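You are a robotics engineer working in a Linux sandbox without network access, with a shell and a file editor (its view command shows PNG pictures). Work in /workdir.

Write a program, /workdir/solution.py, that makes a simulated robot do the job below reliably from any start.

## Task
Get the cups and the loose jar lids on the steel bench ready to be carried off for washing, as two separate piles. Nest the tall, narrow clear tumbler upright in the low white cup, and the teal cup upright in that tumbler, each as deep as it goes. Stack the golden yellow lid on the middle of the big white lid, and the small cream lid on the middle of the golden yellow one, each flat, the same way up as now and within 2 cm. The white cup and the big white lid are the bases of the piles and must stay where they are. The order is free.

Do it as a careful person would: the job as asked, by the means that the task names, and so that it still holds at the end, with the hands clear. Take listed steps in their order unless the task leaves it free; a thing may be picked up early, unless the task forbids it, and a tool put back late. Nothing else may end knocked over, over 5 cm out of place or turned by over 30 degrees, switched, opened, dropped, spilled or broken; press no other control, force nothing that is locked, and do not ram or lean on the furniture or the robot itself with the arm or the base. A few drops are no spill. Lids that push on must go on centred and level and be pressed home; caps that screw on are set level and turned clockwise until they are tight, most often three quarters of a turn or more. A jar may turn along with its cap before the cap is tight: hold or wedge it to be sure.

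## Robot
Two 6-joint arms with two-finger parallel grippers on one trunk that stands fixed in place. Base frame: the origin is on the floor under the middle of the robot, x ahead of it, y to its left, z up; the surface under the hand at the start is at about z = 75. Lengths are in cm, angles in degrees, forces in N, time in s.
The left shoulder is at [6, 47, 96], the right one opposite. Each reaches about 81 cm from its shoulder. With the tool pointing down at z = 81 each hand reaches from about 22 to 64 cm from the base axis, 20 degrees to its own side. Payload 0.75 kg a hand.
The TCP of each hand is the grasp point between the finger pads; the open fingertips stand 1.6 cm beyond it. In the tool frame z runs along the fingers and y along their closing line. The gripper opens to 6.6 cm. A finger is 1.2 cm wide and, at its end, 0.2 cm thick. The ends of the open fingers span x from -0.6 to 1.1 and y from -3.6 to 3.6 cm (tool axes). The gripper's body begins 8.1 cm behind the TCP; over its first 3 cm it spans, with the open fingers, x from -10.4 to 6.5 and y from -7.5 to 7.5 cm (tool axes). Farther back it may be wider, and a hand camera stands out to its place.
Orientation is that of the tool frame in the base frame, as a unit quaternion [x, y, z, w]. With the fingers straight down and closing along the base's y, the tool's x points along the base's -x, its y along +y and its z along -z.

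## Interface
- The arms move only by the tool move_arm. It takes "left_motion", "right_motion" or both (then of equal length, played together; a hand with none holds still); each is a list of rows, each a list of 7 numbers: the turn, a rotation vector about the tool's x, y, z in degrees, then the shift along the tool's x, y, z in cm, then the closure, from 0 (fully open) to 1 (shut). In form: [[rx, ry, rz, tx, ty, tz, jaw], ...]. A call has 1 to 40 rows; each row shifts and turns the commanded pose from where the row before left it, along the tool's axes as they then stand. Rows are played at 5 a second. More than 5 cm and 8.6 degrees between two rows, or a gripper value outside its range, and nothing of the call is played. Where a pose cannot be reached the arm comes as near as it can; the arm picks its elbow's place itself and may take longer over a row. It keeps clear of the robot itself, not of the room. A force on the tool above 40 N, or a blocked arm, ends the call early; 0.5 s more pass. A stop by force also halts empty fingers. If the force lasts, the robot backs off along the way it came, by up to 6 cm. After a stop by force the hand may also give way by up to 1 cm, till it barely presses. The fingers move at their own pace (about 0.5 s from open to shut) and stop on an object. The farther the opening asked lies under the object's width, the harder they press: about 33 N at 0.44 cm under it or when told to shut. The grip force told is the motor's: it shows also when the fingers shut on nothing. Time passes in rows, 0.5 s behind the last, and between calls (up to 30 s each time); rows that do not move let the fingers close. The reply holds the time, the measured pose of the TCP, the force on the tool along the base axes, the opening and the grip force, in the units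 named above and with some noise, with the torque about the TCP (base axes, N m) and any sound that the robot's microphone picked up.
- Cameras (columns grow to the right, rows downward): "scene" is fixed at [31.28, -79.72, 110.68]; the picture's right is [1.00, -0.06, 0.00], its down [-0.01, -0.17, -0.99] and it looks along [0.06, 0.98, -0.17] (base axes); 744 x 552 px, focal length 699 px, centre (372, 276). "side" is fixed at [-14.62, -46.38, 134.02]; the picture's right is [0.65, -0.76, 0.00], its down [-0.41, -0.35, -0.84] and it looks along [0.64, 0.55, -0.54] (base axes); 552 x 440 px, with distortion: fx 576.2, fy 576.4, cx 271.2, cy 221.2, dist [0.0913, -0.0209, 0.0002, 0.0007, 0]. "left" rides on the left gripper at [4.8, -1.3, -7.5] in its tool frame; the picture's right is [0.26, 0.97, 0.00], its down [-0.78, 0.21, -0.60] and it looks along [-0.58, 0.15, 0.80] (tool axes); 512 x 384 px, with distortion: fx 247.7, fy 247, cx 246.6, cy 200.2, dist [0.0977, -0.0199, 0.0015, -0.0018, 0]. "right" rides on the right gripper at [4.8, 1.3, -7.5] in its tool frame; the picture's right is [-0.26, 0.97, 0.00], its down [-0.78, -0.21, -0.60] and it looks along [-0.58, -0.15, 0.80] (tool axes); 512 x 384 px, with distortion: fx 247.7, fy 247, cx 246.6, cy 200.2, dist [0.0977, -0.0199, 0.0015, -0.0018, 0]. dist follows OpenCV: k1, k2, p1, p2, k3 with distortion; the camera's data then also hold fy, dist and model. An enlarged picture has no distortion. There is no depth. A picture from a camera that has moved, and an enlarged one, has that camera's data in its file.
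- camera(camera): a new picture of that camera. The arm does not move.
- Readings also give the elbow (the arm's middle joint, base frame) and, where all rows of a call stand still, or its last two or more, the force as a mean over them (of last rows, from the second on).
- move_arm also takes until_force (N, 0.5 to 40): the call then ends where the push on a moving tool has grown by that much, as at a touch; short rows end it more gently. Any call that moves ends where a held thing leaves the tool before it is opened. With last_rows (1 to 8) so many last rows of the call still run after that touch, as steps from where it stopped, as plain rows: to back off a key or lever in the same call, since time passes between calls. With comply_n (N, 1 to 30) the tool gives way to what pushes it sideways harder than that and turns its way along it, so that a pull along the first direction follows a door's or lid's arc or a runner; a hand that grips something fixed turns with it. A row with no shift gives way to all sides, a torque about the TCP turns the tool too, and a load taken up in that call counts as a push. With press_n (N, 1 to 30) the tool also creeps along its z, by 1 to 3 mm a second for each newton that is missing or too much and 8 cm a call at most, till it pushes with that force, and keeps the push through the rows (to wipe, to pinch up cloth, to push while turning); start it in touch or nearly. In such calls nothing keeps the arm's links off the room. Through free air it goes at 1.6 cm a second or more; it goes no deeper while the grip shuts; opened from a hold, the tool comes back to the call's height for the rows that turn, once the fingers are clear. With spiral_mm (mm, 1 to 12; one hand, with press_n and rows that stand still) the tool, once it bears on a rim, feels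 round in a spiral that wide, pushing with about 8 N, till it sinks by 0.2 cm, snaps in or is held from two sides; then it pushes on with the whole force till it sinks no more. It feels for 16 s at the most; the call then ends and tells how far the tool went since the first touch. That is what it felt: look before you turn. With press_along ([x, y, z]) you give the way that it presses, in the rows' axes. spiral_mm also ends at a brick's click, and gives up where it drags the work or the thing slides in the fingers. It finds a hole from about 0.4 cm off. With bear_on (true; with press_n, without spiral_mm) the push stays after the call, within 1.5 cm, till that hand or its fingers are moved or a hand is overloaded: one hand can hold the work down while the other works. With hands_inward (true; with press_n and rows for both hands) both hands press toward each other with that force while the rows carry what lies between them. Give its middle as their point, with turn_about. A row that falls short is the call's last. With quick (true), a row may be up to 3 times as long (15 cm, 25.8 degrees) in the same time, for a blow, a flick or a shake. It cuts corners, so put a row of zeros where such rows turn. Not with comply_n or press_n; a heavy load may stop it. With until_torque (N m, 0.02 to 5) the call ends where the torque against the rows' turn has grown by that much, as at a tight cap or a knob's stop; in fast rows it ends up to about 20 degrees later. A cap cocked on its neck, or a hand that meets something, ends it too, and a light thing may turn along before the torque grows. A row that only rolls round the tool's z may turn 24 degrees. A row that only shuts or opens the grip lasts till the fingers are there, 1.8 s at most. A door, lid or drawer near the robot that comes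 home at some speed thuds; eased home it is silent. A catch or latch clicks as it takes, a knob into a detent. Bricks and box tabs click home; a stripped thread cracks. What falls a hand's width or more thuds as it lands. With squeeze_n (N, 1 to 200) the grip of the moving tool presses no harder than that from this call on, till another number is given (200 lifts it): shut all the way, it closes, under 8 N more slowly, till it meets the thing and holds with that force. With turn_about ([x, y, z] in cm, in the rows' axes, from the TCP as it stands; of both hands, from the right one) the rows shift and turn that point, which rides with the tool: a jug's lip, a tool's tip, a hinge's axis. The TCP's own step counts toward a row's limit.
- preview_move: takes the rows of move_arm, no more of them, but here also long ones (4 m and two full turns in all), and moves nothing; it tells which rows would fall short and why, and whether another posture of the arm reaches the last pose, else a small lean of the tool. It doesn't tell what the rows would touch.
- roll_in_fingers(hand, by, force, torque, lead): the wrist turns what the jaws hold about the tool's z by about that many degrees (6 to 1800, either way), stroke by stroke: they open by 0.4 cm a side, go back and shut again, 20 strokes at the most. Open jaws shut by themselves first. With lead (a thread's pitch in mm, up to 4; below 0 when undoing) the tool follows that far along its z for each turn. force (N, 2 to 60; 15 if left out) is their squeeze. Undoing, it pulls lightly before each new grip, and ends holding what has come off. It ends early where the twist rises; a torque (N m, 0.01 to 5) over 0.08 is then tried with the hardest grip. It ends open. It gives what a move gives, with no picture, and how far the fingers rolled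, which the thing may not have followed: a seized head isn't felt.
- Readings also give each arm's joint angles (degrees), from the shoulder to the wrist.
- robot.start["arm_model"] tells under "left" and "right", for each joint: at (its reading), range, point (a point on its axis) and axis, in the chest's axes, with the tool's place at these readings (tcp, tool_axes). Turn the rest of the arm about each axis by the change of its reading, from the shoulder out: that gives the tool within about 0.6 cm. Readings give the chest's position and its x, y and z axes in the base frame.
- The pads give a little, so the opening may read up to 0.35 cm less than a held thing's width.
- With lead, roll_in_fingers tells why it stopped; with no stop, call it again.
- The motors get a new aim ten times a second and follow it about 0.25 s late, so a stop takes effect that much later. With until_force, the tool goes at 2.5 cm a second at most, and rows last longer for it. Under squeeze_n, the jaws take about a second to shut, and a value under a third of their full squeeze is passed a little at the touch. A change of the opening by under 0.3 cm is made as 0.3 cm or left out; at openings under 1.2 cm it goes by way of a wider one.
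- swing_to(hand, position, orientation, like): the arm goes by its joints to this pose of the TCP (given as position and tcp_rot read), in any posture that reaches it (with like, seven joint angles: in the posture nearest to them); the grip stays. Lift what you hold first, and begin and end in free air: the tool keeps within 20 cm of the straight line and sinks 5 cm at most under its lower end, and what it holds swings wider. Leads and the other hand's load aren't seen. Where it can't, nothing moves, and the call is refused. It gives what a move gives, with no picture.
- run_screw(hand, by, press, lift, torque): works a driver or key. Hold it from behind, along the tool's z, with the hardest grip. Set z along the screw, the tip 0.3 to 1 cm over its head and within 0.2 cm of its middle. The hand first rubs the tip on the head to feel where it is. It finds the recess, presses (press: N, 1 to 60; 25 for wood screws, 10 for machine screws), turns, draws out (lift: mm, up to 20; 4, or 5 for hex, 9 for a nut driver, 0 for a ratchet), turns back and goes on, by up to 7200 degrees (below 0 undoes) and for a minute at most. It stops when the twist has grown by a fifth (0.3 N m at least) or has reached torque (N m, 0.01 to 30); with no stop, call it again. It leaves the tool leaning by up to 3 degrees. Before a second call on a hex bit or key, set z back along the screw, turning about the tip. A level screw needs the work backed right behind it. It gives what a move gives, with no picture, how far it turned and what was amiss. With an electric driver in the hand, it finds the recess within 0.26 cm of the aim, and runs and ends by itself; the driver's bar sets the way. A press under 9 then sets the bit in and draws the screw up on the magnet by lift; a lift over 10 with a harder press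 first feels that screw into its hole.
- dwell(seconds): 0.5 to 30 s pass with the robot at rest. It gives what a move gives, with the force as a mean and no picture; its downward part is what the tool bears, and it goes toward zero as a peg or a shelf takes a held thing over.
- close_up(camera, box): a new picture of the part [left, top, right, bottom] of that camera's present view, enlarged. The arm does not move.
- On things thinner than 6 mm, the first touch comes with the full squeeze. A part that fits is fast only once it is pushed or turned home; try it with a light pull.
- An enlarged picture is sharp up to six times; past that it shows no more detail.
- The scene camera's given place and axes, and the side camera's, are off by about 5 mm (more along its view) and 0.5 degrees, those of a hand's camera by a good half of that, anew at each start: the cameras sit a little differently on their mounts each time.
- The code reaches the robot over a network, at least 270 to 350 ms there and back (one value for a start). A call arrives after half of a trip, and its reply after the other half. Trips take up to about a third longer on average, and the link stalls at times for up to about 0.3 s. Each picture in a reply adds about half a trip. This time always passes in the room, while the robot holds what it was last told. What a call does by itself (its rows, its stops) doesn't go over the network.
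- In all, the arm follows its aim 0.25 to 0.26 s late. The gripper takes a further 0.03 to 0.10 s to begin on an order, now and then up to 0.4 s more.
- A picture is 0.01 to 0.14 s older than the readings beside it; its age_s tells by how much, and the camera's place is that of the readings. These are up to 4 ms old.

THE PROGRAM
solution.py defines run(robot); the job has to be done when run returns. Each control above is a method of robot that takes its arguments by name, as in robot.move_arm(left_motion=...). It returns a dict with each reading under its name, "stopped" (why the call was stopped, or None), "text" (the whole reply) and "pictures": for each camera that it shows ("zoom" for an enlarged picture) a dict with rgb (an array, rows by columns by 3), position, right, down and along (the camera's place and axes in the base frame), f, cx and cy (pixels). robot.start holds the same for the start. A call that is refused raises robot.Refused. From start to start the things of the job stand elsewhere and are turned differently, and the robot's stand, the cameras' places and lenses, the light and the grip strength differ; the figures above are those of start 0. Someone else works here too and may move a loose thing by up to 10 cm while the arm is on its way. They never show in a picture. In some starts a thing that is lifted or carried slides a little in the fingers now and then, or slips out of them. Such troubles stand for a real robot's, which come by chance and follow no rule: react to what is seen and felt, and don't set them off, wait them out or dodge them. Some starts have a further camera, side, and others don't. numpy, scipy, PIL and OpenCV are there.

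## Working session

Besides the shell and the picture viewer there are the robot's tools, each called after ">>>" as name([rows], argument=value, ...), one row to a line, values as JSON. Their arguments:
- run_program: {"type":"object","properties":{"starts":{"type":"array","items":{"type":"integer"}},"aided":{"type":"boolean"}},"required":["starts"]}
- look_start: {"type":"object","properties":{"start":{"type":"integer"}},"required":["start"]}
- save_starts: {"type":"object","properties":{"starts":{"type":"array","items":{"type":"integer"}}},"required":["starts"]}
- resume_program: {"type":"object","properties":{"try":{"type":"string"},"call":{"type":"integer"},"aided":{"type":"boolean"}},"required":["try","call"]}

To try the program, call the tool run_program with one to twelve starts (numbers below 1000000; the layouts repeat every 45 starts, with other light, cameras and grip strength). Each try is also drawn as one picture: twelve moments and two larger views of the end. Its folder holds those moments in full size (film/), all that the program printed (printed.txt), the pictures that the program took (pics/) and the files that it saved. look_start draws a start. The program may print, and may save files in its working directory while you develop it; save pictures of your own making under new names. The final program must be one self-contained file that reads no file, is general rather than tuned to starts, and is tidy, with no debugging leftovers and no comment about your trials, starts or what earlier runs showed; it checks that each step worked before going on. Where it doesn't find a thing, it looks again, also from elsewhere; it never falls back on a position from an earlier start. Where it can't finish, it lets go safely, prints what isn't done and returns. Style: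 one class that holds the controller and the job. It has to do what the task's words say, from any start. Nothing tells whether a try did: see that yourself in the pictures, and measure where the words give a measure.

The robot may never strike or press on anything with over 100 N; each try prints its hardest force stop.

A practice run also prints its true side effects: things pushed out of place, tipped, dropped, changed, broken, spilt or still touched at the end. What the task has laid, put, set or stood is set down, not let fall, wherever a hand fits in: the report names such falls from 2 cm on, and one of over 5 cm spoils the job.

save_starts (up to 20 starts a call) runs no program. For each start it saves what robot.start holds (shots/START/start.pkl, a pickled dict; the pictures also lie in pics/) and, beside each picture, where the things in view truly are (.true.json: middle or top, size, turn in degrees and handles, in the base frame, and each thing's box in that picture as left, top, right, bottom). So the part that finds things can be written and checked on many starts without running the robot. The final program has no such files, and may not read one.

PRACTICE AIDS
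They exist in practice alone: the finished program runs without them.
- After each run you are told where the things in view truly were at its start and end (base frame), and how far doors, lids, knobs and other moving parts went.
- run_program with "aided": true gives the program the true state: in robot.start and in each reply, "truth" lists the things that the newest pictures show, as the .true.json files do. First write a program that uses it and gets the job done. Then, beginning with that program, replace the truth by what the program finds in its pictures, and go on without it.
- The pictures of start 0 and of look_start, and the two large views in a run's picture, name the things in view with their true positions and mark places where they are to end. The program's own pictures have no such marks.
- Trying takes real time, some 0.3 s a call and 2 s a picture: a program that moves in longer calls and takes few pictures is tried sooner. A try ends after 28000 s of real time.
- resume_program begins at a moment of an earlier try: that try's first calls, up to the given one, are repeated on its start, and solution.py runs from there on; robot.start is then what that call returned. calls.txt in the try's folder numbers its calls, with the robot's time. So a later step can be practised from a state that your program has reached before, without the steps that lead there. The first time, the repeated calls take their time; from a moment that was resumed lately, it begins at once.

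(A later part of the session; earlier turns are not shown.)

View /workdir/view/a.jpg

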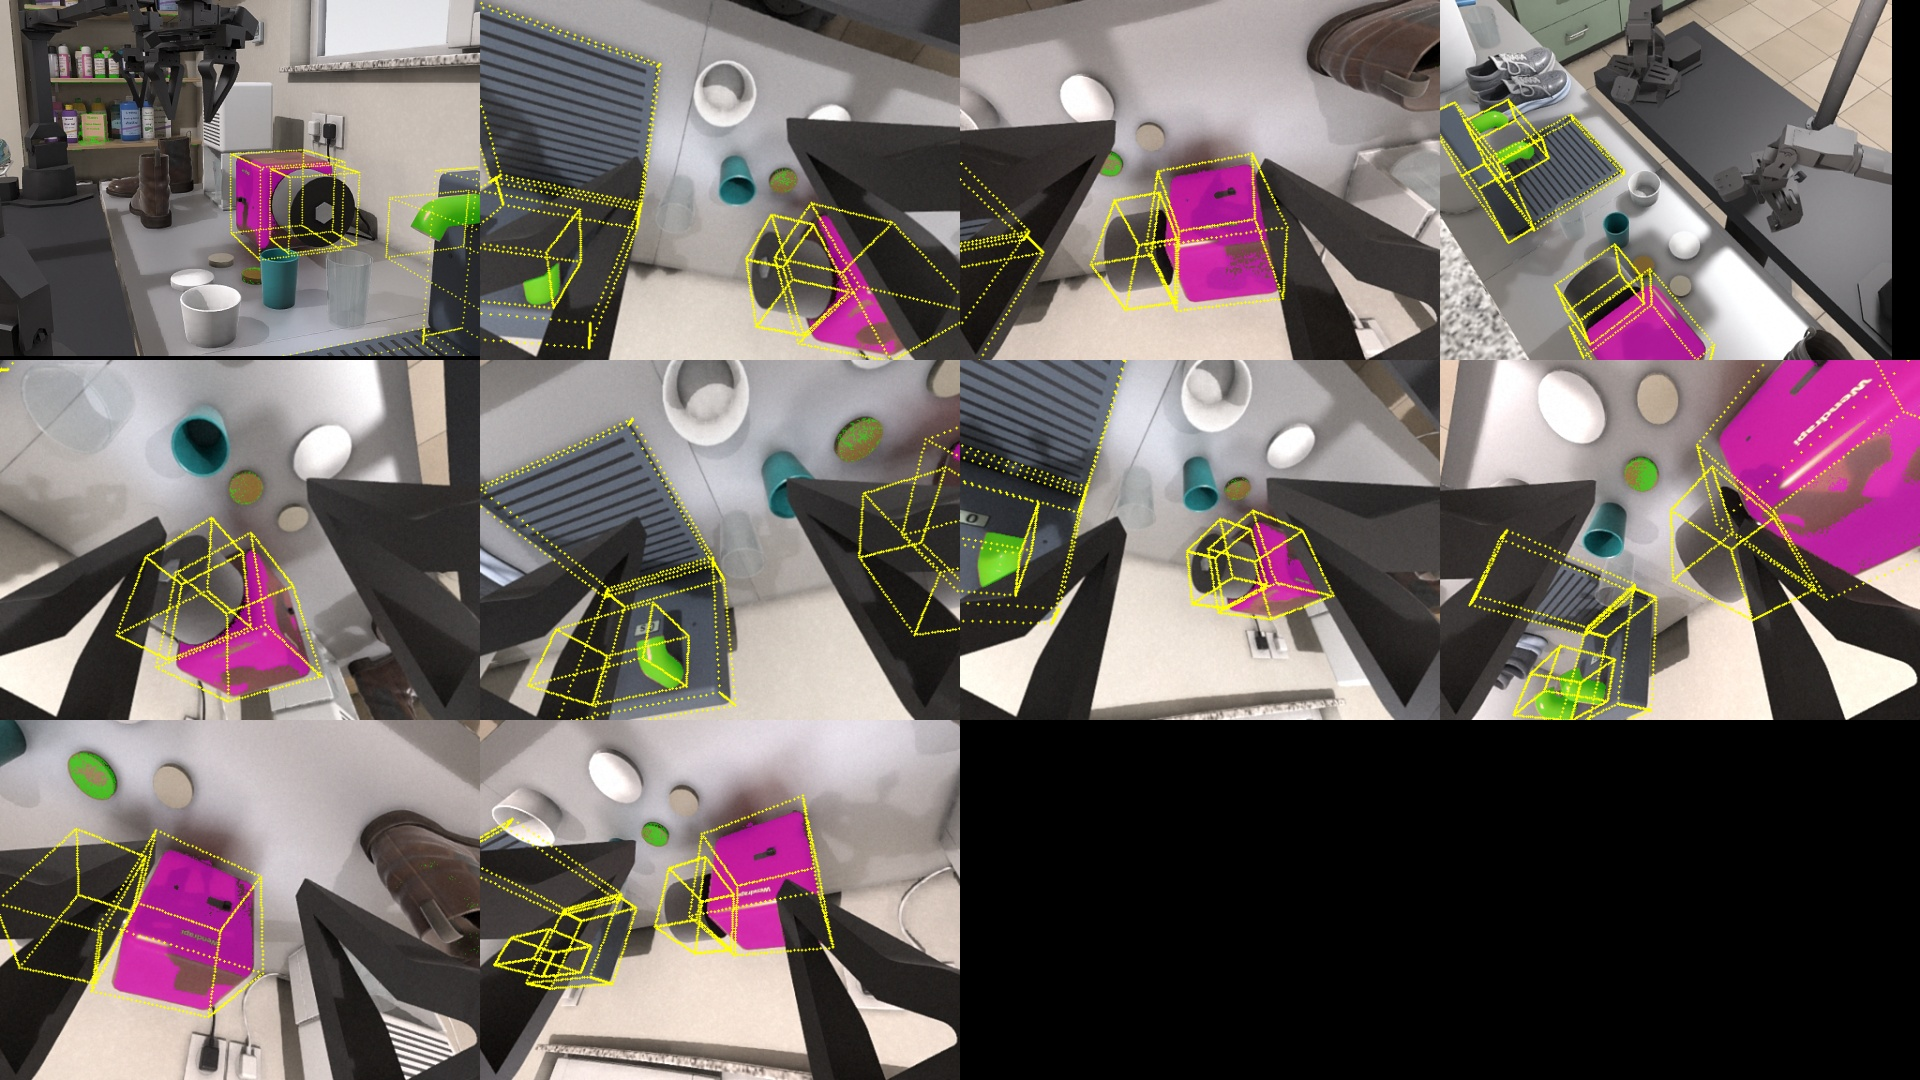

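```bash
cd /workdir && wc -l src/*.py dev.py && cat src/p0_head.py src/p1_vision.py
```

```text
   78 src/p0_head.py
  291 src/p1_vision.py
   99 src/p2_arm.py
   48 src/p2b_adjust.py
  158 src/p3_plan.py
  411 src/p4_job.py
   51 dev.py
 1136 total
"""Nest three cups and stack three jar lids on a bench.

Things are found by fitting their outlines to the pictures. A hand closes in on
a thing by its own camera, and a held cup is lined up with its target as the
other hand and the fixed cameras see the two together.
"""
from collections import namedtuple
from types import SimpleNamespace

import cv2
import numpy as np
from scipy.spatial.transform import Rotation

BENCH = 75.0
UP = np.array([0.0, 0.0, 1.0])

# Sizes in cm. The colour is given as ranges of lightness, yellowness and greenness against the bench.
Shape = namedtuple("Shape", "name height r_top r_foot wall colour")
WHITE_CUP = Shape("white cup", 6.0, 4.47, 3.68, 0.3, ((-0.3, 2), (-0.3, 0.25), (-0.2, 0.15)))
TUMBLER = Shape("clear tumbler", 10.5, 3.57, 2.94, 0.3, ((-0.4, 1), (-0.4, 0.3), (-0.3, 0.25)))
TEAL_CUP = Shape("teal cup", 8.5, 3.28, 2.69, 0.3, ((-3, 0.5), (-2, 0.3), (0.2, 3)))
WHITE_LID = Shape("white lid", 1.25, 4.07, 4.08, 0.0, ((0.0, 2), (-0.25, 0.15), (-0.15, 0.15)))
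GOLD_LID = Shape("golden lid", 1.25, 2.77, 2.78, 0.0, ((-1.2, 1), (0.33, 3), (-0.6, 0.15)))
CREAM_LID = Shape("cream lid", 1.25, 2.67, 2.68, 0.0, ((-0.15, 2), (-0.05, 0.33), (-0.2, 0.1)))
THINGS = (TEAL_CUP, GOLD_LID, WHITE_CUP, WHITE_LID, CREAM_LID, TUMBLER)
BASE_OF = {GOLD_LID: WHITE_LID, CREAM_LID: GOLD_LID, TUMBLER: WHITE_CUP, TEAL_CUP: TUMBLER}
SEAT = {GOLD_LID: 1.27, CREAM_LID: 1.27, TUMBLER: 0.6, TEAL_CUP: 3.0}   # of its foot over the base's foot


# ---------------------------------------------------------------- geometry

def norm(v):
    return np.linalg.norm(v, axis=-1)


def unit(v):
    return v / (norm(v)[..., None] + 1e-9)


def turn(rotvec):
    return Rotation.from_rotvec(rotvec).as_matrix()


def about(axis, angle):
    """Rotations about a coordinate axis."""
    i, j = (axis + 1) % 3, (axis + 2) % 3
    matrix = np.zeros(np.shape(angle) + (3, 3))
    matrix[..., axis, axis] = 1
    matrix[..., i, i] = matrix[..., j, j] = np.cos(angle)
    matrix[..., j, i] = np.sin(angle)
    matrix[..., i, j] = -matrix[..., j, i]
    return matrix


def apply(matrix, vector):
    return (matrix @ vector[..., None])[..., 0]


def transposed(matrix):
    return np.swapaxes(matrix, -1, -2)


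def turn_between(a, b):
    """The shortest rotation that takes direction a to direction b."""
    axis = np.cross(a, b)
    return turn(unit(axis) * np.arctan2(norm(axis), a @ b))


def angle_between(a, b):
    return np.degrees(np.arctan2(norm(np.cross(a, b)), a @ b))


def bearing(v):
    return np.degrees(np.arctan2(v[..., 1], v[..., 0]))


def combinations(*choices):
    return [grid.ravel() for grid in np.meshgrid(*choices, indexing="ij")]


# ------------------------------------------------------------------ vision

def make_view(picture, camera):
    """A picture with its camera model; pixel centres lie at whole numbers."""
    return SimpleNamespace(
        camera=camera,
        image=np.asarray(picture["rgb"], np.float32),
        eye=np.array(picture["position"], float),
        axes=np.array([picture["right"], picture["down"], picture["along"]], float),
        focal=np.array([picture["f"], picture.get("fy", picture["f"])], float),
        centre=np.array([picture["cx"], picture["cy"]], float) - 0.5,
        dist=np.array(picture.get("dist", np.zeros(5)), float))


def shrunk(view, factor):
    if factor >= 0.9:
        return view
    small = SimpleNamespace(**vars(view))
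    small.image = cv2.resize(view.image, None, fx=factor, fy=factor, interpolation=cv2.INTER_AREA)
    small.focal = view.focal * factor
    small.centre = (view.centre + 0.5) * factor - 0.5
    return small


def project(view, points):
    q = (points - view.eye) @ view.axes.T
    depth = np.maximum(q[..., 2], 0.1)
    x, y = np.clip(q[..., 0] / depth, -30, 30), np.clip(q[..., 1] / depth, -30, 30)
    if view.dist.any():
        k1, k2, p1, p2 = view.dist[:4]
        r2 = np.minimum(x * x + y * y, 2.5)
        gain = 1 + k1 * r2 + k2 * r2 * r2
        x, y = (x * gain + 2 * p1 * x * y + p2 * (r2 + 2 * x * x),
                y * gain + 2 * p2 * x * y + p1 * (r2 + 2 * y * y))
    return np.stack([x, y], -1) * view.focal + view.centre


def rays(view, pixels):
    matrix = np.array([[view.focal[0], 0, view.centre[0]], [0, view.focal[1], view.centre[1]], [0, 0, 1]])
    flat = cv2.undistortPoints(np.asarray(pixels, float).reshape(-1, 1, 2), matrix, view.dist)[:, 0]
    return unit(np.c_[flat, np.ones(len(flat))] @ view.axes)


def in_picture(view, pixels, margin=2):
    rows, columns = view.image.shape[:2]
    return ((pixels >= margin) & (pixels <= [columns - 1 - margin, rows - 1 - margin])).all(-1)


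def sample(image, pixels):
    flat = pixels.reshape(len(pixels), -1, 2).astype(np.float32)
    values = cv2.remap(image, flat, None, cv2.INTER_LINEAR, borderMode=cv2.BORDER_REPLICATE)
    return values.reshape(pixels.shape[:-1] + image.shape[2:])


def pixels_per_cm(view, point):
    return view.focal[0] / max((point - view.eye) @ view.axes[2], 5.0)


def outline(shape, foot, axis, eye, pieces, inner=True):
    """The edges that a camera at `eye` sees of a thing, cut into short pieces.

    Returns each piece's middle and its vector; `foot` may hold many places.
    """
    foot = foot[..., None, :]
    to_eye = eye - foot
    above = to_eye @ axis
    level = to_eye - above[..., None] * axis
    front = unit(level)
    side = np.cross(axis, front)
    taper = (shape.r_top - shape.r_foot) / shape.height
    half = np.arccos(np.clip((shape.r_foot + taper * above) / (norm(level) + 1e-6), -1, 1))

    def spoke(angle):
        return np.cos(angle)[..., None] * front + np.sin(angle)[..., None] * side

    def arc(radius, height, half_angle, count):
        angle = half_angle * (2 * (np.arange(count) + 0.5) / count - 1)
        length = radius * 2 * half_angle[..., None] / count
        return foot + radius * spoke(angle) + height * axis, length * spoke(angle + np.pi / 2)

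    def flank(sign, count):
        bottom = foot + shape.r_foot * spoke(sign * half)
        up = shape.height * (axis + taper * spoke(sign * half))
        share = ((np.arange(count) + 0.5) / count)[:, None]
        return bottom + share * up, -sign * up / count * (half > 0.05)[..., None] + 0 * share

    whole = np.full_like(half, np.pi)
    count = max(1, round(pieces * shape.height / (2 * np.pi * shape.r_top)))
    parts = [arc(shape.r_top, shape.height, whole, pieces),
             arc(shape.r_foot, 0.0, half, pieces // 2), flank(1, count), flank(-1, count)]
    if shape.wall and inner:
        parts.append(arc(shape.r_top - shape.wall, shape.height, whole, pieces))
    return np.concatenate([p[0] for p in parts], -2), np.concatenate([p[1] for p in parts], -2)


def noise_level(image):
    grey = image.mean(2)
    return max(0.7, 1.5 * float(np.median(np.abs(grey - cv2.blur(grey, (3, 3))))))


def edge_maps(view, bins=8):
    """For each direction, how clearly an edge runs across it near each pixel (0 to 1)."""
    smooth = cv2.GaussianBlur(view.image, (0, 0), 0.8)
    gx = cv2.Sobel(smooth, -1, 1, 0, scale=0.125)
    gy = cv2.Sobel(smooth, -1, 0, 1, scale=0.125)
    xx, xy, yy = (gx * gx).mean(2), (gx * gy).mean(2), (gy * gy).mean(2)
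    floor = 0.5 + 0.3 * noise_level(view.image)
    maps = []
    for angle in np.arange(bins) * np.pi / bins:
        c, s = np.cos(angle), np.sin(angle)
        across = np.sqrt(np.maximum(c * c * xx + 2 * c * s * xy + s * s * yy, 0))
        along = np.sqrt(np.maximum(xx + yy - across ** 2, 0))
        clear = np.maximum(across - 1.5 * along, 0) / (across + floor)
        maps.append(cv2.GaussianBlur(clear.astype(np.float32), (0, 0), 0.8))
    return np.array(maps)


def candidates(view, shape, near, radius, count):
    """The foot places, level with `near`, where the outline best meets edges of the picture."""
    view = shrunk(view, 8.0 / pixels_per_cm(view, near + shape.height * UP))
    maps = edge_maps(view)
    bins, rows, columns = maps.shape
    grid = np.mgrid[-9:columns + 9:1.6, -9:rows + 9:1.6].reshape(2, -1).T
    sight = rays(view, grid)
    reach = (near[2] + shape.height - view.eye[2]) / np.minimum(sight[:, 2], -1e-3)
    feet = view.eye + reach[:, None] * sight - shape.height * UP
    feet = feet[(reach > 0) & (np.abs(feet - near)[:, :2] < radius).all(1)]
    scores = np.zeros(len(feet))
    for first in range(0, len(feet), 4000):
        middle, vector = outline(shape, feet[first:first + 4000], UP, view.eye, 24, inner=False)
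        pixel = project(view, middle)
        run = project(view, middle + 0.1 * vector) - pixel
        weight = norm(run)
        direction = np.round(np.arctan2(run[..., 0], -run[..., 1]) * bins / np.pi).astype(int) % bins
        index = np.clip(np.round(pixel).astype(int), 0, [columns - 1, rows - 1])
        value = np.where(in_picture(view, pixel), maps[direction, index[..., 1], index[..., 0]], 0.15)
        scores[first:first + 4000] = (value * weight).sum(1) / weight.sum(1)
    found = []
    while len(found) < count and len(feet) and scores.max() > 0:
        found.append(feet[scores.argmax()])
        scores[norm(feet - found[-1]) < 1.2] = 0
    return found


def edge_evidence(view, shape, foot, axis, reach, step_cm, hidden):
    """Edge strength across each visible piece of the outline, up to `reach` steps off it."""
    step = max(0.5, step_cm * pixels_per_cm(view, foot + shape.height * axis / 2))
    middle, vector = outline(shape, foot, axis, view.eye, 36)
    pixel = project(view, middle)
    run = project(view, middle + vector / 2) - project(view, middle - vector / 2)
    length = norm(run)
    keep = in_picture(view, pixel, 3) & (length > 0.5) & ~hidden(view, middle)
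    if keep.sum() < 12:
        return None
    seen = length[keep].sum() / length.sum()
    middle, pixel, run, length = middle[keep], pixel[keep], run[keep], length[keep]
    normal = unit(run[:, ::-1] * [1, -1])
    offsets = np.arange(-reach - 1, reach + 2) * step
    along = np.linspace(-0.45, 0.45, 7)
    spots = (pixel[:, None, None] + along[:, None, None] * run[:, None, None]
             + offsets[:, None] * normal[:, None, None])
    profile = sample(cv2.GaussianBlur(view.image, (0, 0), max(0.5, 0.7 * step)), spots).mean(1)
    slope = norm(profile[:, 2:] - profile[:, :-2]) * (0.5 / step if step < 1 else 0.5)
    pull = np.stack([((project(view, middle + 0.01 * e) - pixel) * normal).sum(1) for e in np.eye(3)], 1)
    pull /= 0.01 * step
    lever = np.cross(middle - foot - shape.height * axis / 2, pull)
    return SimpleNamespace(slope=slope, jacobian=np.c_[pull, lever[:, :2]], seen=seen, weight=length / length.mean())


def edge_peaks(slope, floor):
    """Per piece, the offsets of its strongest edges and how much each counts (0 to 1)."""
    left, mid, right = slope[:, :-2], slope[:, 1:-1], slope[:, 2:]
    height = np.where((mid > left) & (mid >= right), mid, 0)
    offset = np.arange(mid.shape[1]) - (mid.shape[1] - 1) / 2
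    offset = offset + 0.5 * (left - right) / np.minimum(left - 2 * mid + right, -1e-6) * (height > 0)
    ground = floor + np.percentile(slope, 30, axis=1)[:, None]
    worth = height ** 2 / (height ** 2 + (1.5 * ground) ** 2)
    worth *= (height / (height.max(1, keepdims=True) + 1e-6)) ** 0.15
    best = np.argsort(-worth, axis=1)[:, :4]
    return np.take_along_axis(offset, best, 1), np.take_along_axis(worth, best, 1)


def fit_outline(view, shape, foot, axis, spread, hidden):
    """Fit a thing's place and tilt to the picture's edges, starting from a near guess.

    `spread` says how far off the guess may be: sideways (cm), in height (cm), in tilt (degrees).
    """
    prior = np.diag(1 / np.array([spread[0], spread[0], spread[1], *np.radians([spread[2]] * 2)]) ** 2)
    random = np.random.default_rng(0)
    floor = 0.25 + 0.25 * noise_level(view.image)
    moved = np.zeros(5)
    for reach, step_cm, draws in ((22, 0.07, 500), (16, 0.028, 300), (10, 0.028, 0)):
        edges = edge_evidence(view, shape, foot, axis, reach, step_cm, hidden)
        if edges is None:
            return None
        jac, weight = edges.jacobian, edges.weight
        offset, worth = edge_peaks(edges.slope, floor)

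        def match(changes, width):
            miss = (changes @ jac.T)[..., None] - offset
            return worth * np.exp(-0.5 * (miss / width) ** 2)

        def merit(changes, width):
            strain = np.einsum("ki,ij,kj->k", moved + changes, prior, moved + changes)
            return (match(changes, width).max(-1) * weight).mean(-1) - 0.004 * strain

        changes = np.zeros((1, 5))
        if draws:
            chance = (worth ** 2 * weight[:, None]).ravel() + 1e-9
            picks = random.choice(chance.size, (draws, 6), p=chance / chance.sum())
            rows, wanted = jac[picks // offset.shape[1]], offset.ravel()[picks]
            drawn = np.linalg.solve(np.einsum("kni,knj->kij", rows, rows) + prior,
                                    (np.einsum("kni,kn->ki", rows, wanted) - prior @ moved)[..., None])
            drawn = drawn[..., 0]
            changes = np.r_[changes, drawn[np.argsort(-merit(drawn, 2.0))[:12]]]
        for width in (2.0, 2.0, 1.5, 1.5, 1.2, 1.2):
            fits = match(changes, width)
            wanted = offset[np.arange(len(jac)), fits.argmax(-1)]
            trust = fits.max(-1) * weight / 3
            information = np.einsum("kn,ni,nj->kij", trust, jac, jac) + prior
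            changes = np.linalg.solve(information, ((trust * wanted) @ jac - prior @ moved)[..., None])[..., 0]
        merits = merit(changes, 1.2)
        change = changes[merits.argmax()]
        moved += change
        middle = foot + shape.height * axis / 2 + change[:3]
        axis = turn([*change[3:], 0]) @ axis
        foot = middle - shape.height * axis / 2

    # What the picture alone says: how far beyond the result it would put the thing, and how surely.
    scatter = np.linalg.inv(information[merits.argmax()] - 0.99 * prior)
    beyond = scatter @ prior @ moved
    sight = middle - view.eye
    scatter[:3, :3] += (0.03 + 0.001 * norm(sight)) ** 2 * np.eye(3) + np.outer(0.01 * sight, 0.01 * sight)
    scatter[3:, 3:] += np.radians(0.7) ** 2 * np.eye(2)
    return SimpleNamespace(shape=shape, view=view, foot=foot, middle=middle, axis=axis, beyond=beyond,
                           eye=view.eye, axes=view.axes, weights=np.linalg.cholesky(np.linalg.inv(scatter)).T,
                           support=merits.max(), seen=edges.seen)


def colour_of(fit, hidden):
    """A fitted thing's colour against the bench round it: lightness, yellowness, greenness (log ratios)."""
    view, shape = fit.view, fit.shape
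    middle, vector = outline(shape, fit.foot, fit.axis, view.eye, 36, inner=False)
    pixel = project(view, middle[(norm(vector) > 0) & ~hidden(view, middle)])
    if len(pixel) < 8:
        return np.zeros(3)
    centre = project(view, fit.middle)
    border = pixel[cv2.convexHull(pixel.astype(np.float32), returnPoints=False)[:, 0]] - centre
    inside = centre + border[:, None] * np.array([0.3, 0.45, 0.6, 0.75] if not shape.wall else [0.7, 0.8, 0.9])[:, None]
    outside = centre + border[:, None] * np.array([1.15, 1.25, 1.35])[:, None]
    usable = in_picture(view, outside[:, -1], 0)
    if usable.sum() < 4:
        return np.zeros(3)
    r, g, b = np.log((sample(view.image, inside[usable]).mean(1) + 4) / (sample(view.image, outside[usable]).mean(1) + 4)).T
    return np.median([(r + g + b) / 3, (r + g) / 2 - b, g - r], axis=1)


def dark_parts(image):
    """Where the picture shows the black of the grippers."""
    smooth = cv2.blur(image, (3, 3))
    dark = (smooth.max(2) < 60) & (smooth[..., 1] < 1.3 * smooth[..., 0] + 4)
    return cv2.dilate(dark.astype(np.uint8), np.ones((5, 5), np.uint8))


def find_block(views, hues, half, height):
    """The middle of a box of known size and height that best covers a strong colour in the views."""
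    corners = np.array(combinations(*[(-h, h) for h in half])).T
    views = [shrunk(view, 160 / view.image.shape[1]) for view in views]
    masks = []
    for view in views:
        hue, strength, value = cv2.split(cv2.cvtColor(view.image, cv2.COLOR_RGB2HSV))
        coloured = ((hue - hues[0]) % 360 < hues[1] - hues[0]) & (strength > 0.42) & (value > 35)
        masks.append(np.where(coloured, 1.0, np.where(value > 70, -0.15, 0.0)))

    def cover(middle):
        total = 0.0
        for view, mask in zip(views, masks):
            if ((middle + corners - view.eye) @ view.axes[2]).min() > 0:
                inside = np.zeros(mask.shape, np.uint8)
                hull = cv2.convexHull(np.round(16 * project(view, middle + corners)).astype(np.int32))
                total += mask[cv2.fillConvexPoly(inside, hull, 1, shift=4) > 0].sum()
        return total

    best = np.array([60.0, 0.0, height])
    for step, across, along in ((3.0, 6, 20), (0.5, 6, 6)):
        middles = best + step * np.array(combinations(range(-across, across + 1), range(-along, along + 1), 0)).T
        scores = [cover(middle) for middle in middles]
        best = middles[np.argmax(scores)]
    return best if max(scores) > 60 else None
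```

```bash
cd /workdir && cat src/p2_arm.py src/p2b_adjust.py src/p3_plan.py
```

```text
# -------------------------------------------------------------------- arms

HANDS = ("right", "left")
OPENING = 6.6
TIP = 1.6                                                  # the fingertips beyond the TCP
LINK_TO_TOOL = np.array([[0.0, 0, 1], [0, 1, 0], [-1, 0, 0]])
FRICTION = np.radians([0.15, 0.97, 0.38, 0.2, 0.2, 0.19])  # how far each joint trails its command
SAG = np.radians([0.0, 1.05, 0.38, 0.0, 0.03, 0.0])        # and how far it hangs below it


def tool_axes(heading, tilt, lean=0.0):
    """Fingers down, swung forward by `tilt` and sideways by `lean`, facing `heading` (degrees)."""
    heading, tilt, lean = np.radians(heading), np.radians(tilt), np.radians(lean)
    return about(2, heading) @ about(0, lean) @ about(1, np.pi / 2 - tilt) @ LINK_TO_TOOL


def forward(arm, q):
    """Tool place and axes, elbow and wrist for joint angles q (radians; may hold many sets)."""
    base = about(2, q[..., 0])
    elbow = arm.shoulder + arm.upper * (base @ about(1, q[..., 1]))[..., 0]
    link = base @ about(1, q[..., 1] + q[..., 2])
    wrist = elbow + arm.fore * link[..., 0]
    axes = link @ about(0, q[..., 3]) @ about(1, q[..., 4]) @ about(0, q[..., 5]) @ LINK_TO_TOOL
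    return wrist + arm.tool * axes[..., 2], axes, elbow, wrist


def inverse(arm, place, axes):
    """Joint angles for a tool pose, elbow up; out of reach, the elbow comes out straight."""
    d = place - arm.tool * axes[..., 2] - arm.shoulder
    bend = np.arccos(np.clip((norm(d) ** 2 - arm.upper ** 2 - arm.fore ** 2) / (2 * arm.upper * arm.fore), -1, 1))
    heading = np.arctan2(d[..., 1], d[..., 0])
    pitch = (-np.arctan2(d[..., 2], norm(d[..., :2]))
             - np.arctan2(arm.fore * np.sin(bend), arm.upper + arm.fore * np.cos(bend)))
    w = transposed(about(2, heading) @ about(1, pitch + bend)) @ axes @ LINK_TO_TOOL.T
    return np.stack([heading, pitch, bend, np.arctan2(w[..., 1, 0], -w[..., 2, 0]),
                     np.arccos(np.clip(w[..., 0, 0], -1, 1)), np.arctan2(w[..., 0, 1], w[..., 0, 2])], -1)


def read_pose(reply, hand):
    return np.array(reply[hand + "_position"], float), Rotation.from_quat(reply[hand + "_tcp_rot"]).as_matrix()


def make_arm(start, hand):
    model = start["arm_model"][hand]
    point = np.array(model["point"], float)
    arm = SimpleNamespace(
        hand=hand, side=1 if hand == "left" else -1, shoulder=point[1] + start["chest position"],
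        upper=norm(point[3] - point[1]), fore=norm(point[5] - point[3]), tool=norm(model["tcp"] - point[5]),
        command=read_pose(start, hand), sag=SAG.copy(), friction=FRICTION.copy(),
        closure=0.0, width=OPENING)
    arm.read = inverse(arm, *arm.command)

    # The joints' ranges, less the stretched elbow and the stretched wrist, where control is poor.
    joints = [0, 1, 3, 4, 5, 6]
    zero = (np.radians(model["at"])[joints] - arm.read) * [0, 1, 1, 0, 1, 0]
    arm.low, arm.high = np.radians(model["range"])[joints].T - zero
    arm.low[[2, 4]] = np.radians([16, 8])
    return arm


def make_camera(start, name, arm):
    """A camera's given place and axes (a hand's: in its tool frame) and the errors to be learned.

    Its value holds the errors: six joint offsets, then the camera's shift and turn on its mount.
    """
    view = make_view(start["pictures"][name], name)
    place, axes = read_pose(start, name) if arm else (np.zeros(3), np.eye(3))
    doubt = np.repeat([np.radians(3), np.radians(3), 0.3, np.radians(0.35)] if arm else
                      [1e-6, 1e-6, 0.6, np.radians(0.5)], 3)
    view.eye, view.axes = axes.T @ (view.eye - place), view.axes @ axes
    return SimpleNamespace(arm=arm, given=view, value=np.zeros(12), guess=np.zeros(12), doubt=doubt)


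def camera_pose(camera, error, reads):
    eye, axes = camera.given.eye + error[..., 6:9], camera.given.axes @ turn(error[..., 9:])
    if not camera.arm:
        return eye, axes
    place, tool = forward(camera.arm, reads[camera.arm.hand] + error[..., :6])[:2]
    return place + apply(tool, eye), axes @ transposed(tool)


def line(start, end, step, degrees):
    """Poses from just after `start` to `end`, evenly along a straight line."""
    swing = Rotation.from_matrix(end[1] @ start[1].T).as_rotvec()
    count = max(1, int(np.ceil(max(norm(end[0] - start[0]) / step, np.degrees(norm(swing)) / degrees))))
    share = np.arange(1, count + 1)[:, None] / count
    return start[0] + share * (end[0] - start[0]), turn(share * swing) @ start[1]


def rows_between(start, end, closure):
    """The rows of move_arm that lead from one commanded pose to the next."""
    rows, (place, axes) = [], start
    for to_place, to_axes in zip(*line(start, end, 4.9, 8.5)):
        swing = Rotation.from_matrix(axes.T @ to_axes).as_rotvec(degrees=True)
        rows.append([*map(float, swing), *map(float, axes.T @ (to_place - place)), float(closure)])
        place, axes = to_place, to_axes
    return rows


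# ------------------------------------------------------------- calibration

STANDING = (20.0, 0.02, 0.1)   # how freely a mark may shift (cm), rise (cm) and tilt (degrees)
LAID = (1.0, 1.0, 4.0)
HELD = (1.0, 1.0, 6.0)


def make_mark(shape, foot, axis, freedom, arm=None):
    """A thing's foot and axis for as long as it does not move; with an arm, in that tool's frame."""
    doubt = np.array([freedom[0], freedom[0], freedom[1]] + [np.radians(freedom[2])] * 3)
    return SimpleNamespace(shape=shape, arm=arm, freedom=freedom, value=np.r_[foot, axis], guess=np.r_[foot, axis],
                           doubt=doubt, fits=[])


def misses(cameras, marks, values):
    """By how many standard deviations each sighting is missed, for many sets of values at once."""
    errors = {name: values[:, 12 * i:12 * i + 12] for i, name in enumerate(cameras)}
    poses, found = {}, []
    for mark, value in zip(marks, np.split(values[:, 12 * len(cameras):], len(marks), 1)):
        for fit in mark.fits:
            view, axis = fit.view, unit(value[:, 3:])
            middle = value[:, :3] + mark.shape.height / 2 * axis
            if mark.arm:
                place, tool = forward(mark.arm, view.reads[mark.arm.hand] + errors[mark.arm.hand][:, :6])[:2]
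                middle, axis = place + apply(tool, middle), apply(tool, axis)
            if id(view) not in poses:
                poses[id(view)] = camera_pose(cameras[view.camera], errors[view.camera], view.reads)
            eye, axes = poses[id(view)]
            back = fit.axes.T @ axes
            miss = np.c_[fit.eye + apply(back, middle - eye) - fit.middle, np.cross(fit.axis, apply(back, axis))[:, :2]]
            found.append((miss - fit.beyond) @ fit.weights.T)
    return np.stack(found, 1)


def adjust(cameras, marks):
    """Solve for the cameras' and joints' errors and the marks together; stray sightings count little."""
    unknowns = [*cameras.values(), *marks]
    value, guess, doubt = (np.concatenate([getattr(u, key) for u in unknowns]) for key in ("value", "guess", "doubt"))
    nudges = 1e-5 * np.eye(len(value) + 1, len(value), -1)
    for tolerance in (40, 15, 6, 3, 3):
        miss = misses(cameras, marks, value + nudges)
        miss = (miss / np.hypot(1, norm(miss[0]) / tolerance)[:, None]).reshape(len(miss), -1)
        slopes = (miss[1:] - miss[0]) / 1e-5 * doubt[:, None]
        value -= doubt * np.linalg.solve(slopes @ slopes.T + np.eye(len(value)), slopes @ miss[0] + (value - guess) / doubt)
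    for unknown, part in zip(unknowns, np.split(value, np.cumsum([len(u.value) for u in unknowns]))):
        unknown.value = part


# ---------------------------------------------------------------- planning

Solid = namedtuple("Solid", "middle half axis")   # a box, or with an axis a cylinder along it
ROOM = 3.0            # clearance beyond which a path is no better (cm)
FINGER_BALLS = 20
PINCH_DEPTH = {TUMBLER: 2.0, TEAL_CUP: 1.5}
PINCH_LEAN = 0.0
LID_CLEAR = 0.35      # of the fingertips over a lid's underside
HOVER = 1.5           # of a carried thing over its base


def appliances(polisher, nozzles):
    """The polisher, the dryer, the wall behind them and the clutter beyond them."""
    parts = [(polisher, (0, 0, 0), (9.8, 10, 10), None), (polisher, (0, -14.7, 2), (7.5, 4.8, 7.5), 1),
             (polisher, (31, 0, 0), (20, 200, 200), None), (polisher, (-10, 47, 0), (30, 30, 9), None),
             (polisher, (13, 54, 0), (20, 30, 31), None), (nozzles, (0, 0, 0), (6, 8.5, 3.8), None),
             (nozzles, (9, 0, -7), (3.7, 14, 12.5), None), (nozzles, (-9.5, 0, -19.5), (15, 14, 1.3), None),
             (nozzles, (0, -50, -19.5), (35, 30, 15), None)]
    return [Solid(anchor + shift, np.array(half, float), axis) for anchor, shift, half, axis in parts]


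def solid_of(shape, foot):
    return Solid(foot + shape.height / 2 * UP, np.array([shape.r_top, shape.r_top, shape.height / 2]), 2)


def distance_to(solids, points):
    nearest = np.full(points.shape[:-1], np.inf)
    for middle, half, axis in solids:
        out = np.abs(points - middle)
        if axis is None:
            out -= half
        else:
            out = np.stack([norm(np.delete(out, axis, -1)) - half[axis - 1], out[..., axis] - half[axis]], -1)
        nearest = np.minimum(nearest, norm(np.maximum(out, 0)) + np.minimum(out.max(-1), 0))
    return nearest


def arm_balls(arm, q, width):
    """Middles and radii of balls that cover the fingers, the rest of the hand and the forearm."""
    balls = [(x, side * (width / 2 + 0.1 * (TIP - z) + radius), z, radius)
             for z, half, radius in ((1.3, 0.4, 0.3), (0, 0.7, 0.5), (-1.6, 1, 0.85), (-3.2, 1.2, 1.2), (-5, 1.4, 1.5))
             for side in (-1, 1) for x in (-half, half)]
    balls += [(x, y, -8.6, 1.9) for x in (-1.2, 1.2) for y in (-6, -3, 0, 3, 6)]
    balls += [(5, -1.3 * arm.side, -8.2, 1.8), (0, 0, -12, 3.6), (0, 0, -16, 3.6), (-5, 0, -11.5, 2.5),
              (-9.2, -1.6, -10.5, 3), (-9.2, 1.6, -10.5, 3)]
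    balls = np.array(balls)
    place, axes, elbow, wrist = forward(arm, q)
    hand = place[..., None, :] + balls[:, :3] @ transposed(axes)
    forearm = wrist[..., None, :] + np.linspace(0, 1, 6)[:, None] * (elbow - wrist)[..., None, :]
    return np.concatenate([hand, forearm], -2), np.r_[balls[:, 3], np.full(6, 3.8)]


def rim_points(shape, foot, axis):
    """Points round a thing's foot, waist and top."""
    across = unit(np.cross(axis, [0.36, 0.93, 0.0]))
    share, angle = (v[:, None] for v in combinations((0, 0.5, 1), np.arange(8) * np.pi / 4))
    spokes = np.cos(angle) * across + np.sin(angle) * np.cross(axis, across)
    return foot + share * shape.height * axis + (shape.r_foot + share * (shape.r_top - shape.r_foot)) * spokes


def clearance(space, q, width):
    """The room (cm) that the arm has at q; nearness to a joint's limit counts as lack of room."""
    arm = space.arm
    middles, radii = arm_balls(arm, q, width)
    room = (distance_to(space.solids, middles) - radii).min(-1)
    room = np.minimum(room, (middles[..., 2] - radii - BENCH)[..., FINGER_BALLS:].min(-1))
    others, other_radii = space.other_arm
    apart = norm(middles[..., FINGER_BALLS::3, None, :] - others[::3]) - radii[FINGER_BALLS::3, None] - other_radii[::3]
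    slack = np.minimum(q - space.offset - arm.low, arm.high - q + space.offset).min(-1)
    return np.minimum(np.minimum(room, apart.min((-1, -2)) - 4), np.degrees(slack) / 3)


def grasp_poses(space, shape, foot, axis):
    """Ways to take a thing, a cup by its wall and a lid across its middle, best first, with their worth."""
    arm = space.arm
    swerve, tilt, side = combinations(np.arange(-90, 91, 15.0), np.arange(0, 51, 5.0), (-1, 1) if shape.wall else 0)
    heading = bearing(foot - arm.shoulder) + swerve
    level = tool_axes(heading, 0 * tilt, 0 * tilt)
    axes = tool_axes(heading, tilt, side * PINCH_LEAN)
    slope = np.radians(tilt)[:, None]
    if shape.wall:
        depth = PINCH_DEPTH[shape]
        tip = ((shape.height - depth) * UP + side[:, None] * (shape.r_top - 0.3) * level[..., 1]
               - 0.6 * depth * np.tan(slope) * level[..., 0])
    else:
        tip = (LID_CLEAR + 0.6 * np.sin(slope)) * UP - 0.3 * np.tan(slope) * level[..., 0]
    own = turn_between(UP, axis)
    place, axes = foot + (tip - TIP * axes[..., 2]) @ own.T, own @ axes
    column = np.stack([place, place + 3 * UP, look_place(place, axes)])
    room = clearance(space, inverse(arm, column, np.broadcast_to(axes, (3, *axes.shape))), OPENING).min(0)
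    cost = 0.03 * tilt + 0.004 * np.abs(swerve)
    return [SimpleNamespace(place=place[i], axes=axes[i], room=min(room[i], ROOM), cost=cost[i])
            for i in np.argsort(cost - np.minimum(room, ROOM))]


def look_place(place, axes):
    """Where the hand waits before a grasp, with the thing in its camera's sight."""
    return place + 4 * UP - 5 * axes[..., 2]


def carry_path(space, shape, start, grip, goal, over, width):
    """The best way to bring a held thing upright to the foot place `goal`.

    `grip` is its foot and axis in the tool frame and `over` the solid it is to hover over.
    Returns the poses up to the hover, the pose that sets it down, the room and the cost.
    """
    arm, (place, axes) = space.arm, start
    axes = turn_between(axes @ grip[1], UP) @ axes
    foot = place + start[1] @ grip[0]
    hover = np.r_[goal[:2], over.middle[2] + over.half[2] + HOVER]

    def poses(feet, yaw):
        turned = about(2, np.radians(yaw + 0 * feet[..., 0])) @ axes
        return feet - turned @ grip[0], turned

    yaws = np.arange(-120, 121, 15.0)
    ends = np.array([goal, hover, goal + 4 * UP])[:, None] + 0 * yaws[:, None]
    end_room = np.minimum(clearance(space, inverse(arm, *poses(ends, yaws)), OPENING).min(0), ROOM)
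    choice, share, aside, extra = combinations(np.argsort(0.004 * np.abs(yaws) - end_room)[:4],
                                               (0, 0.3, 0.6), (0, -7, 7), (0, 3, 7, 12))
    height = np.maximum(hover[2], foot[2]) + extra
    via = foot + share[:, None] * (hover - foot) + aside[:, None] * unit(np.cross(UP, hover - foot))
    via[:, 2] = height
    feet = np.stack([foot + 0 * via, via, hover + (height - hover[2])[:, None] * UP, hover + 0 * via], 1)
    yaw = yaws[choice, None] * np.stack([0 * share, share, 1 + 0 * share, 1 + 0 * share], 1)
    blend = np.array([np.interp(np.r_[0.25:1:4j, 1.15:2:7j], range(4), row) for row in np.eye(4)]).T
    places, turned = poses(blend @ feet, yaw @ blend.T)
    room = clearance(space, inverse(arm, places, turned), width).min(1)
    load = (blend @ feet)[..., None, :] + rim_points(shape, np.zeros(3), UP)
    load_room = distance_to(space.solids + [over], load).min((1, 2))
    room = np.minimum(np.minimum(room, end_room[choice]), load_room * ROOM / HOVER)
    cost = 0.004 * np.abs(yaws[choice]) + 0.08 * extra + 0.03 * np.abs(aside) + 0.2 * np.abs(share - 0.3)
    best = np.argmax(room - cost)
    return SimpleNamespace(poses=list(zip(*poses(feet[best, 1:], yaw[best, 1:]))), end=poses(goal, yaw[best, -1]),
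                           room=room[best], cost=cost[best])


def free_route(space, start, goal):
    """Joint angles that lead an empty hand from start to goal, over whatever lies between, and the room."""
    arm, best = space.arm, None

    def raised(q, rise):
        place, axes = forward(arm, q)[:2]
        return inverse(arm, place + rise * (UP + 0.4 * unit((arm.shoulder - place) * [1, 1, 0])), axes)

    for first, last in zip(*combinations((0, 5, 11, 18), (0, 5, 11, 18))):
        stops, path = [start, raised(start, first), raised(goal, last), goal], []
        for a, b in zip(stops, stops[1:]):
            count = int(np.degrees(np.abs(b - a).max()) / 3.5 + 0.99)
            path += list(np.linspace(a, b, count + 1)[1:])
        path = np.array(path or [goal])
        room = np.minimum(clearance(space, path, OPENING), 2 * ROOM)
        worth = room.min() + 0.2 * room.mean() - 0.02 * (first + last)
        if best is None or worth > best[0]:
            best = worth, path, room.min()
    return best[1:]
```

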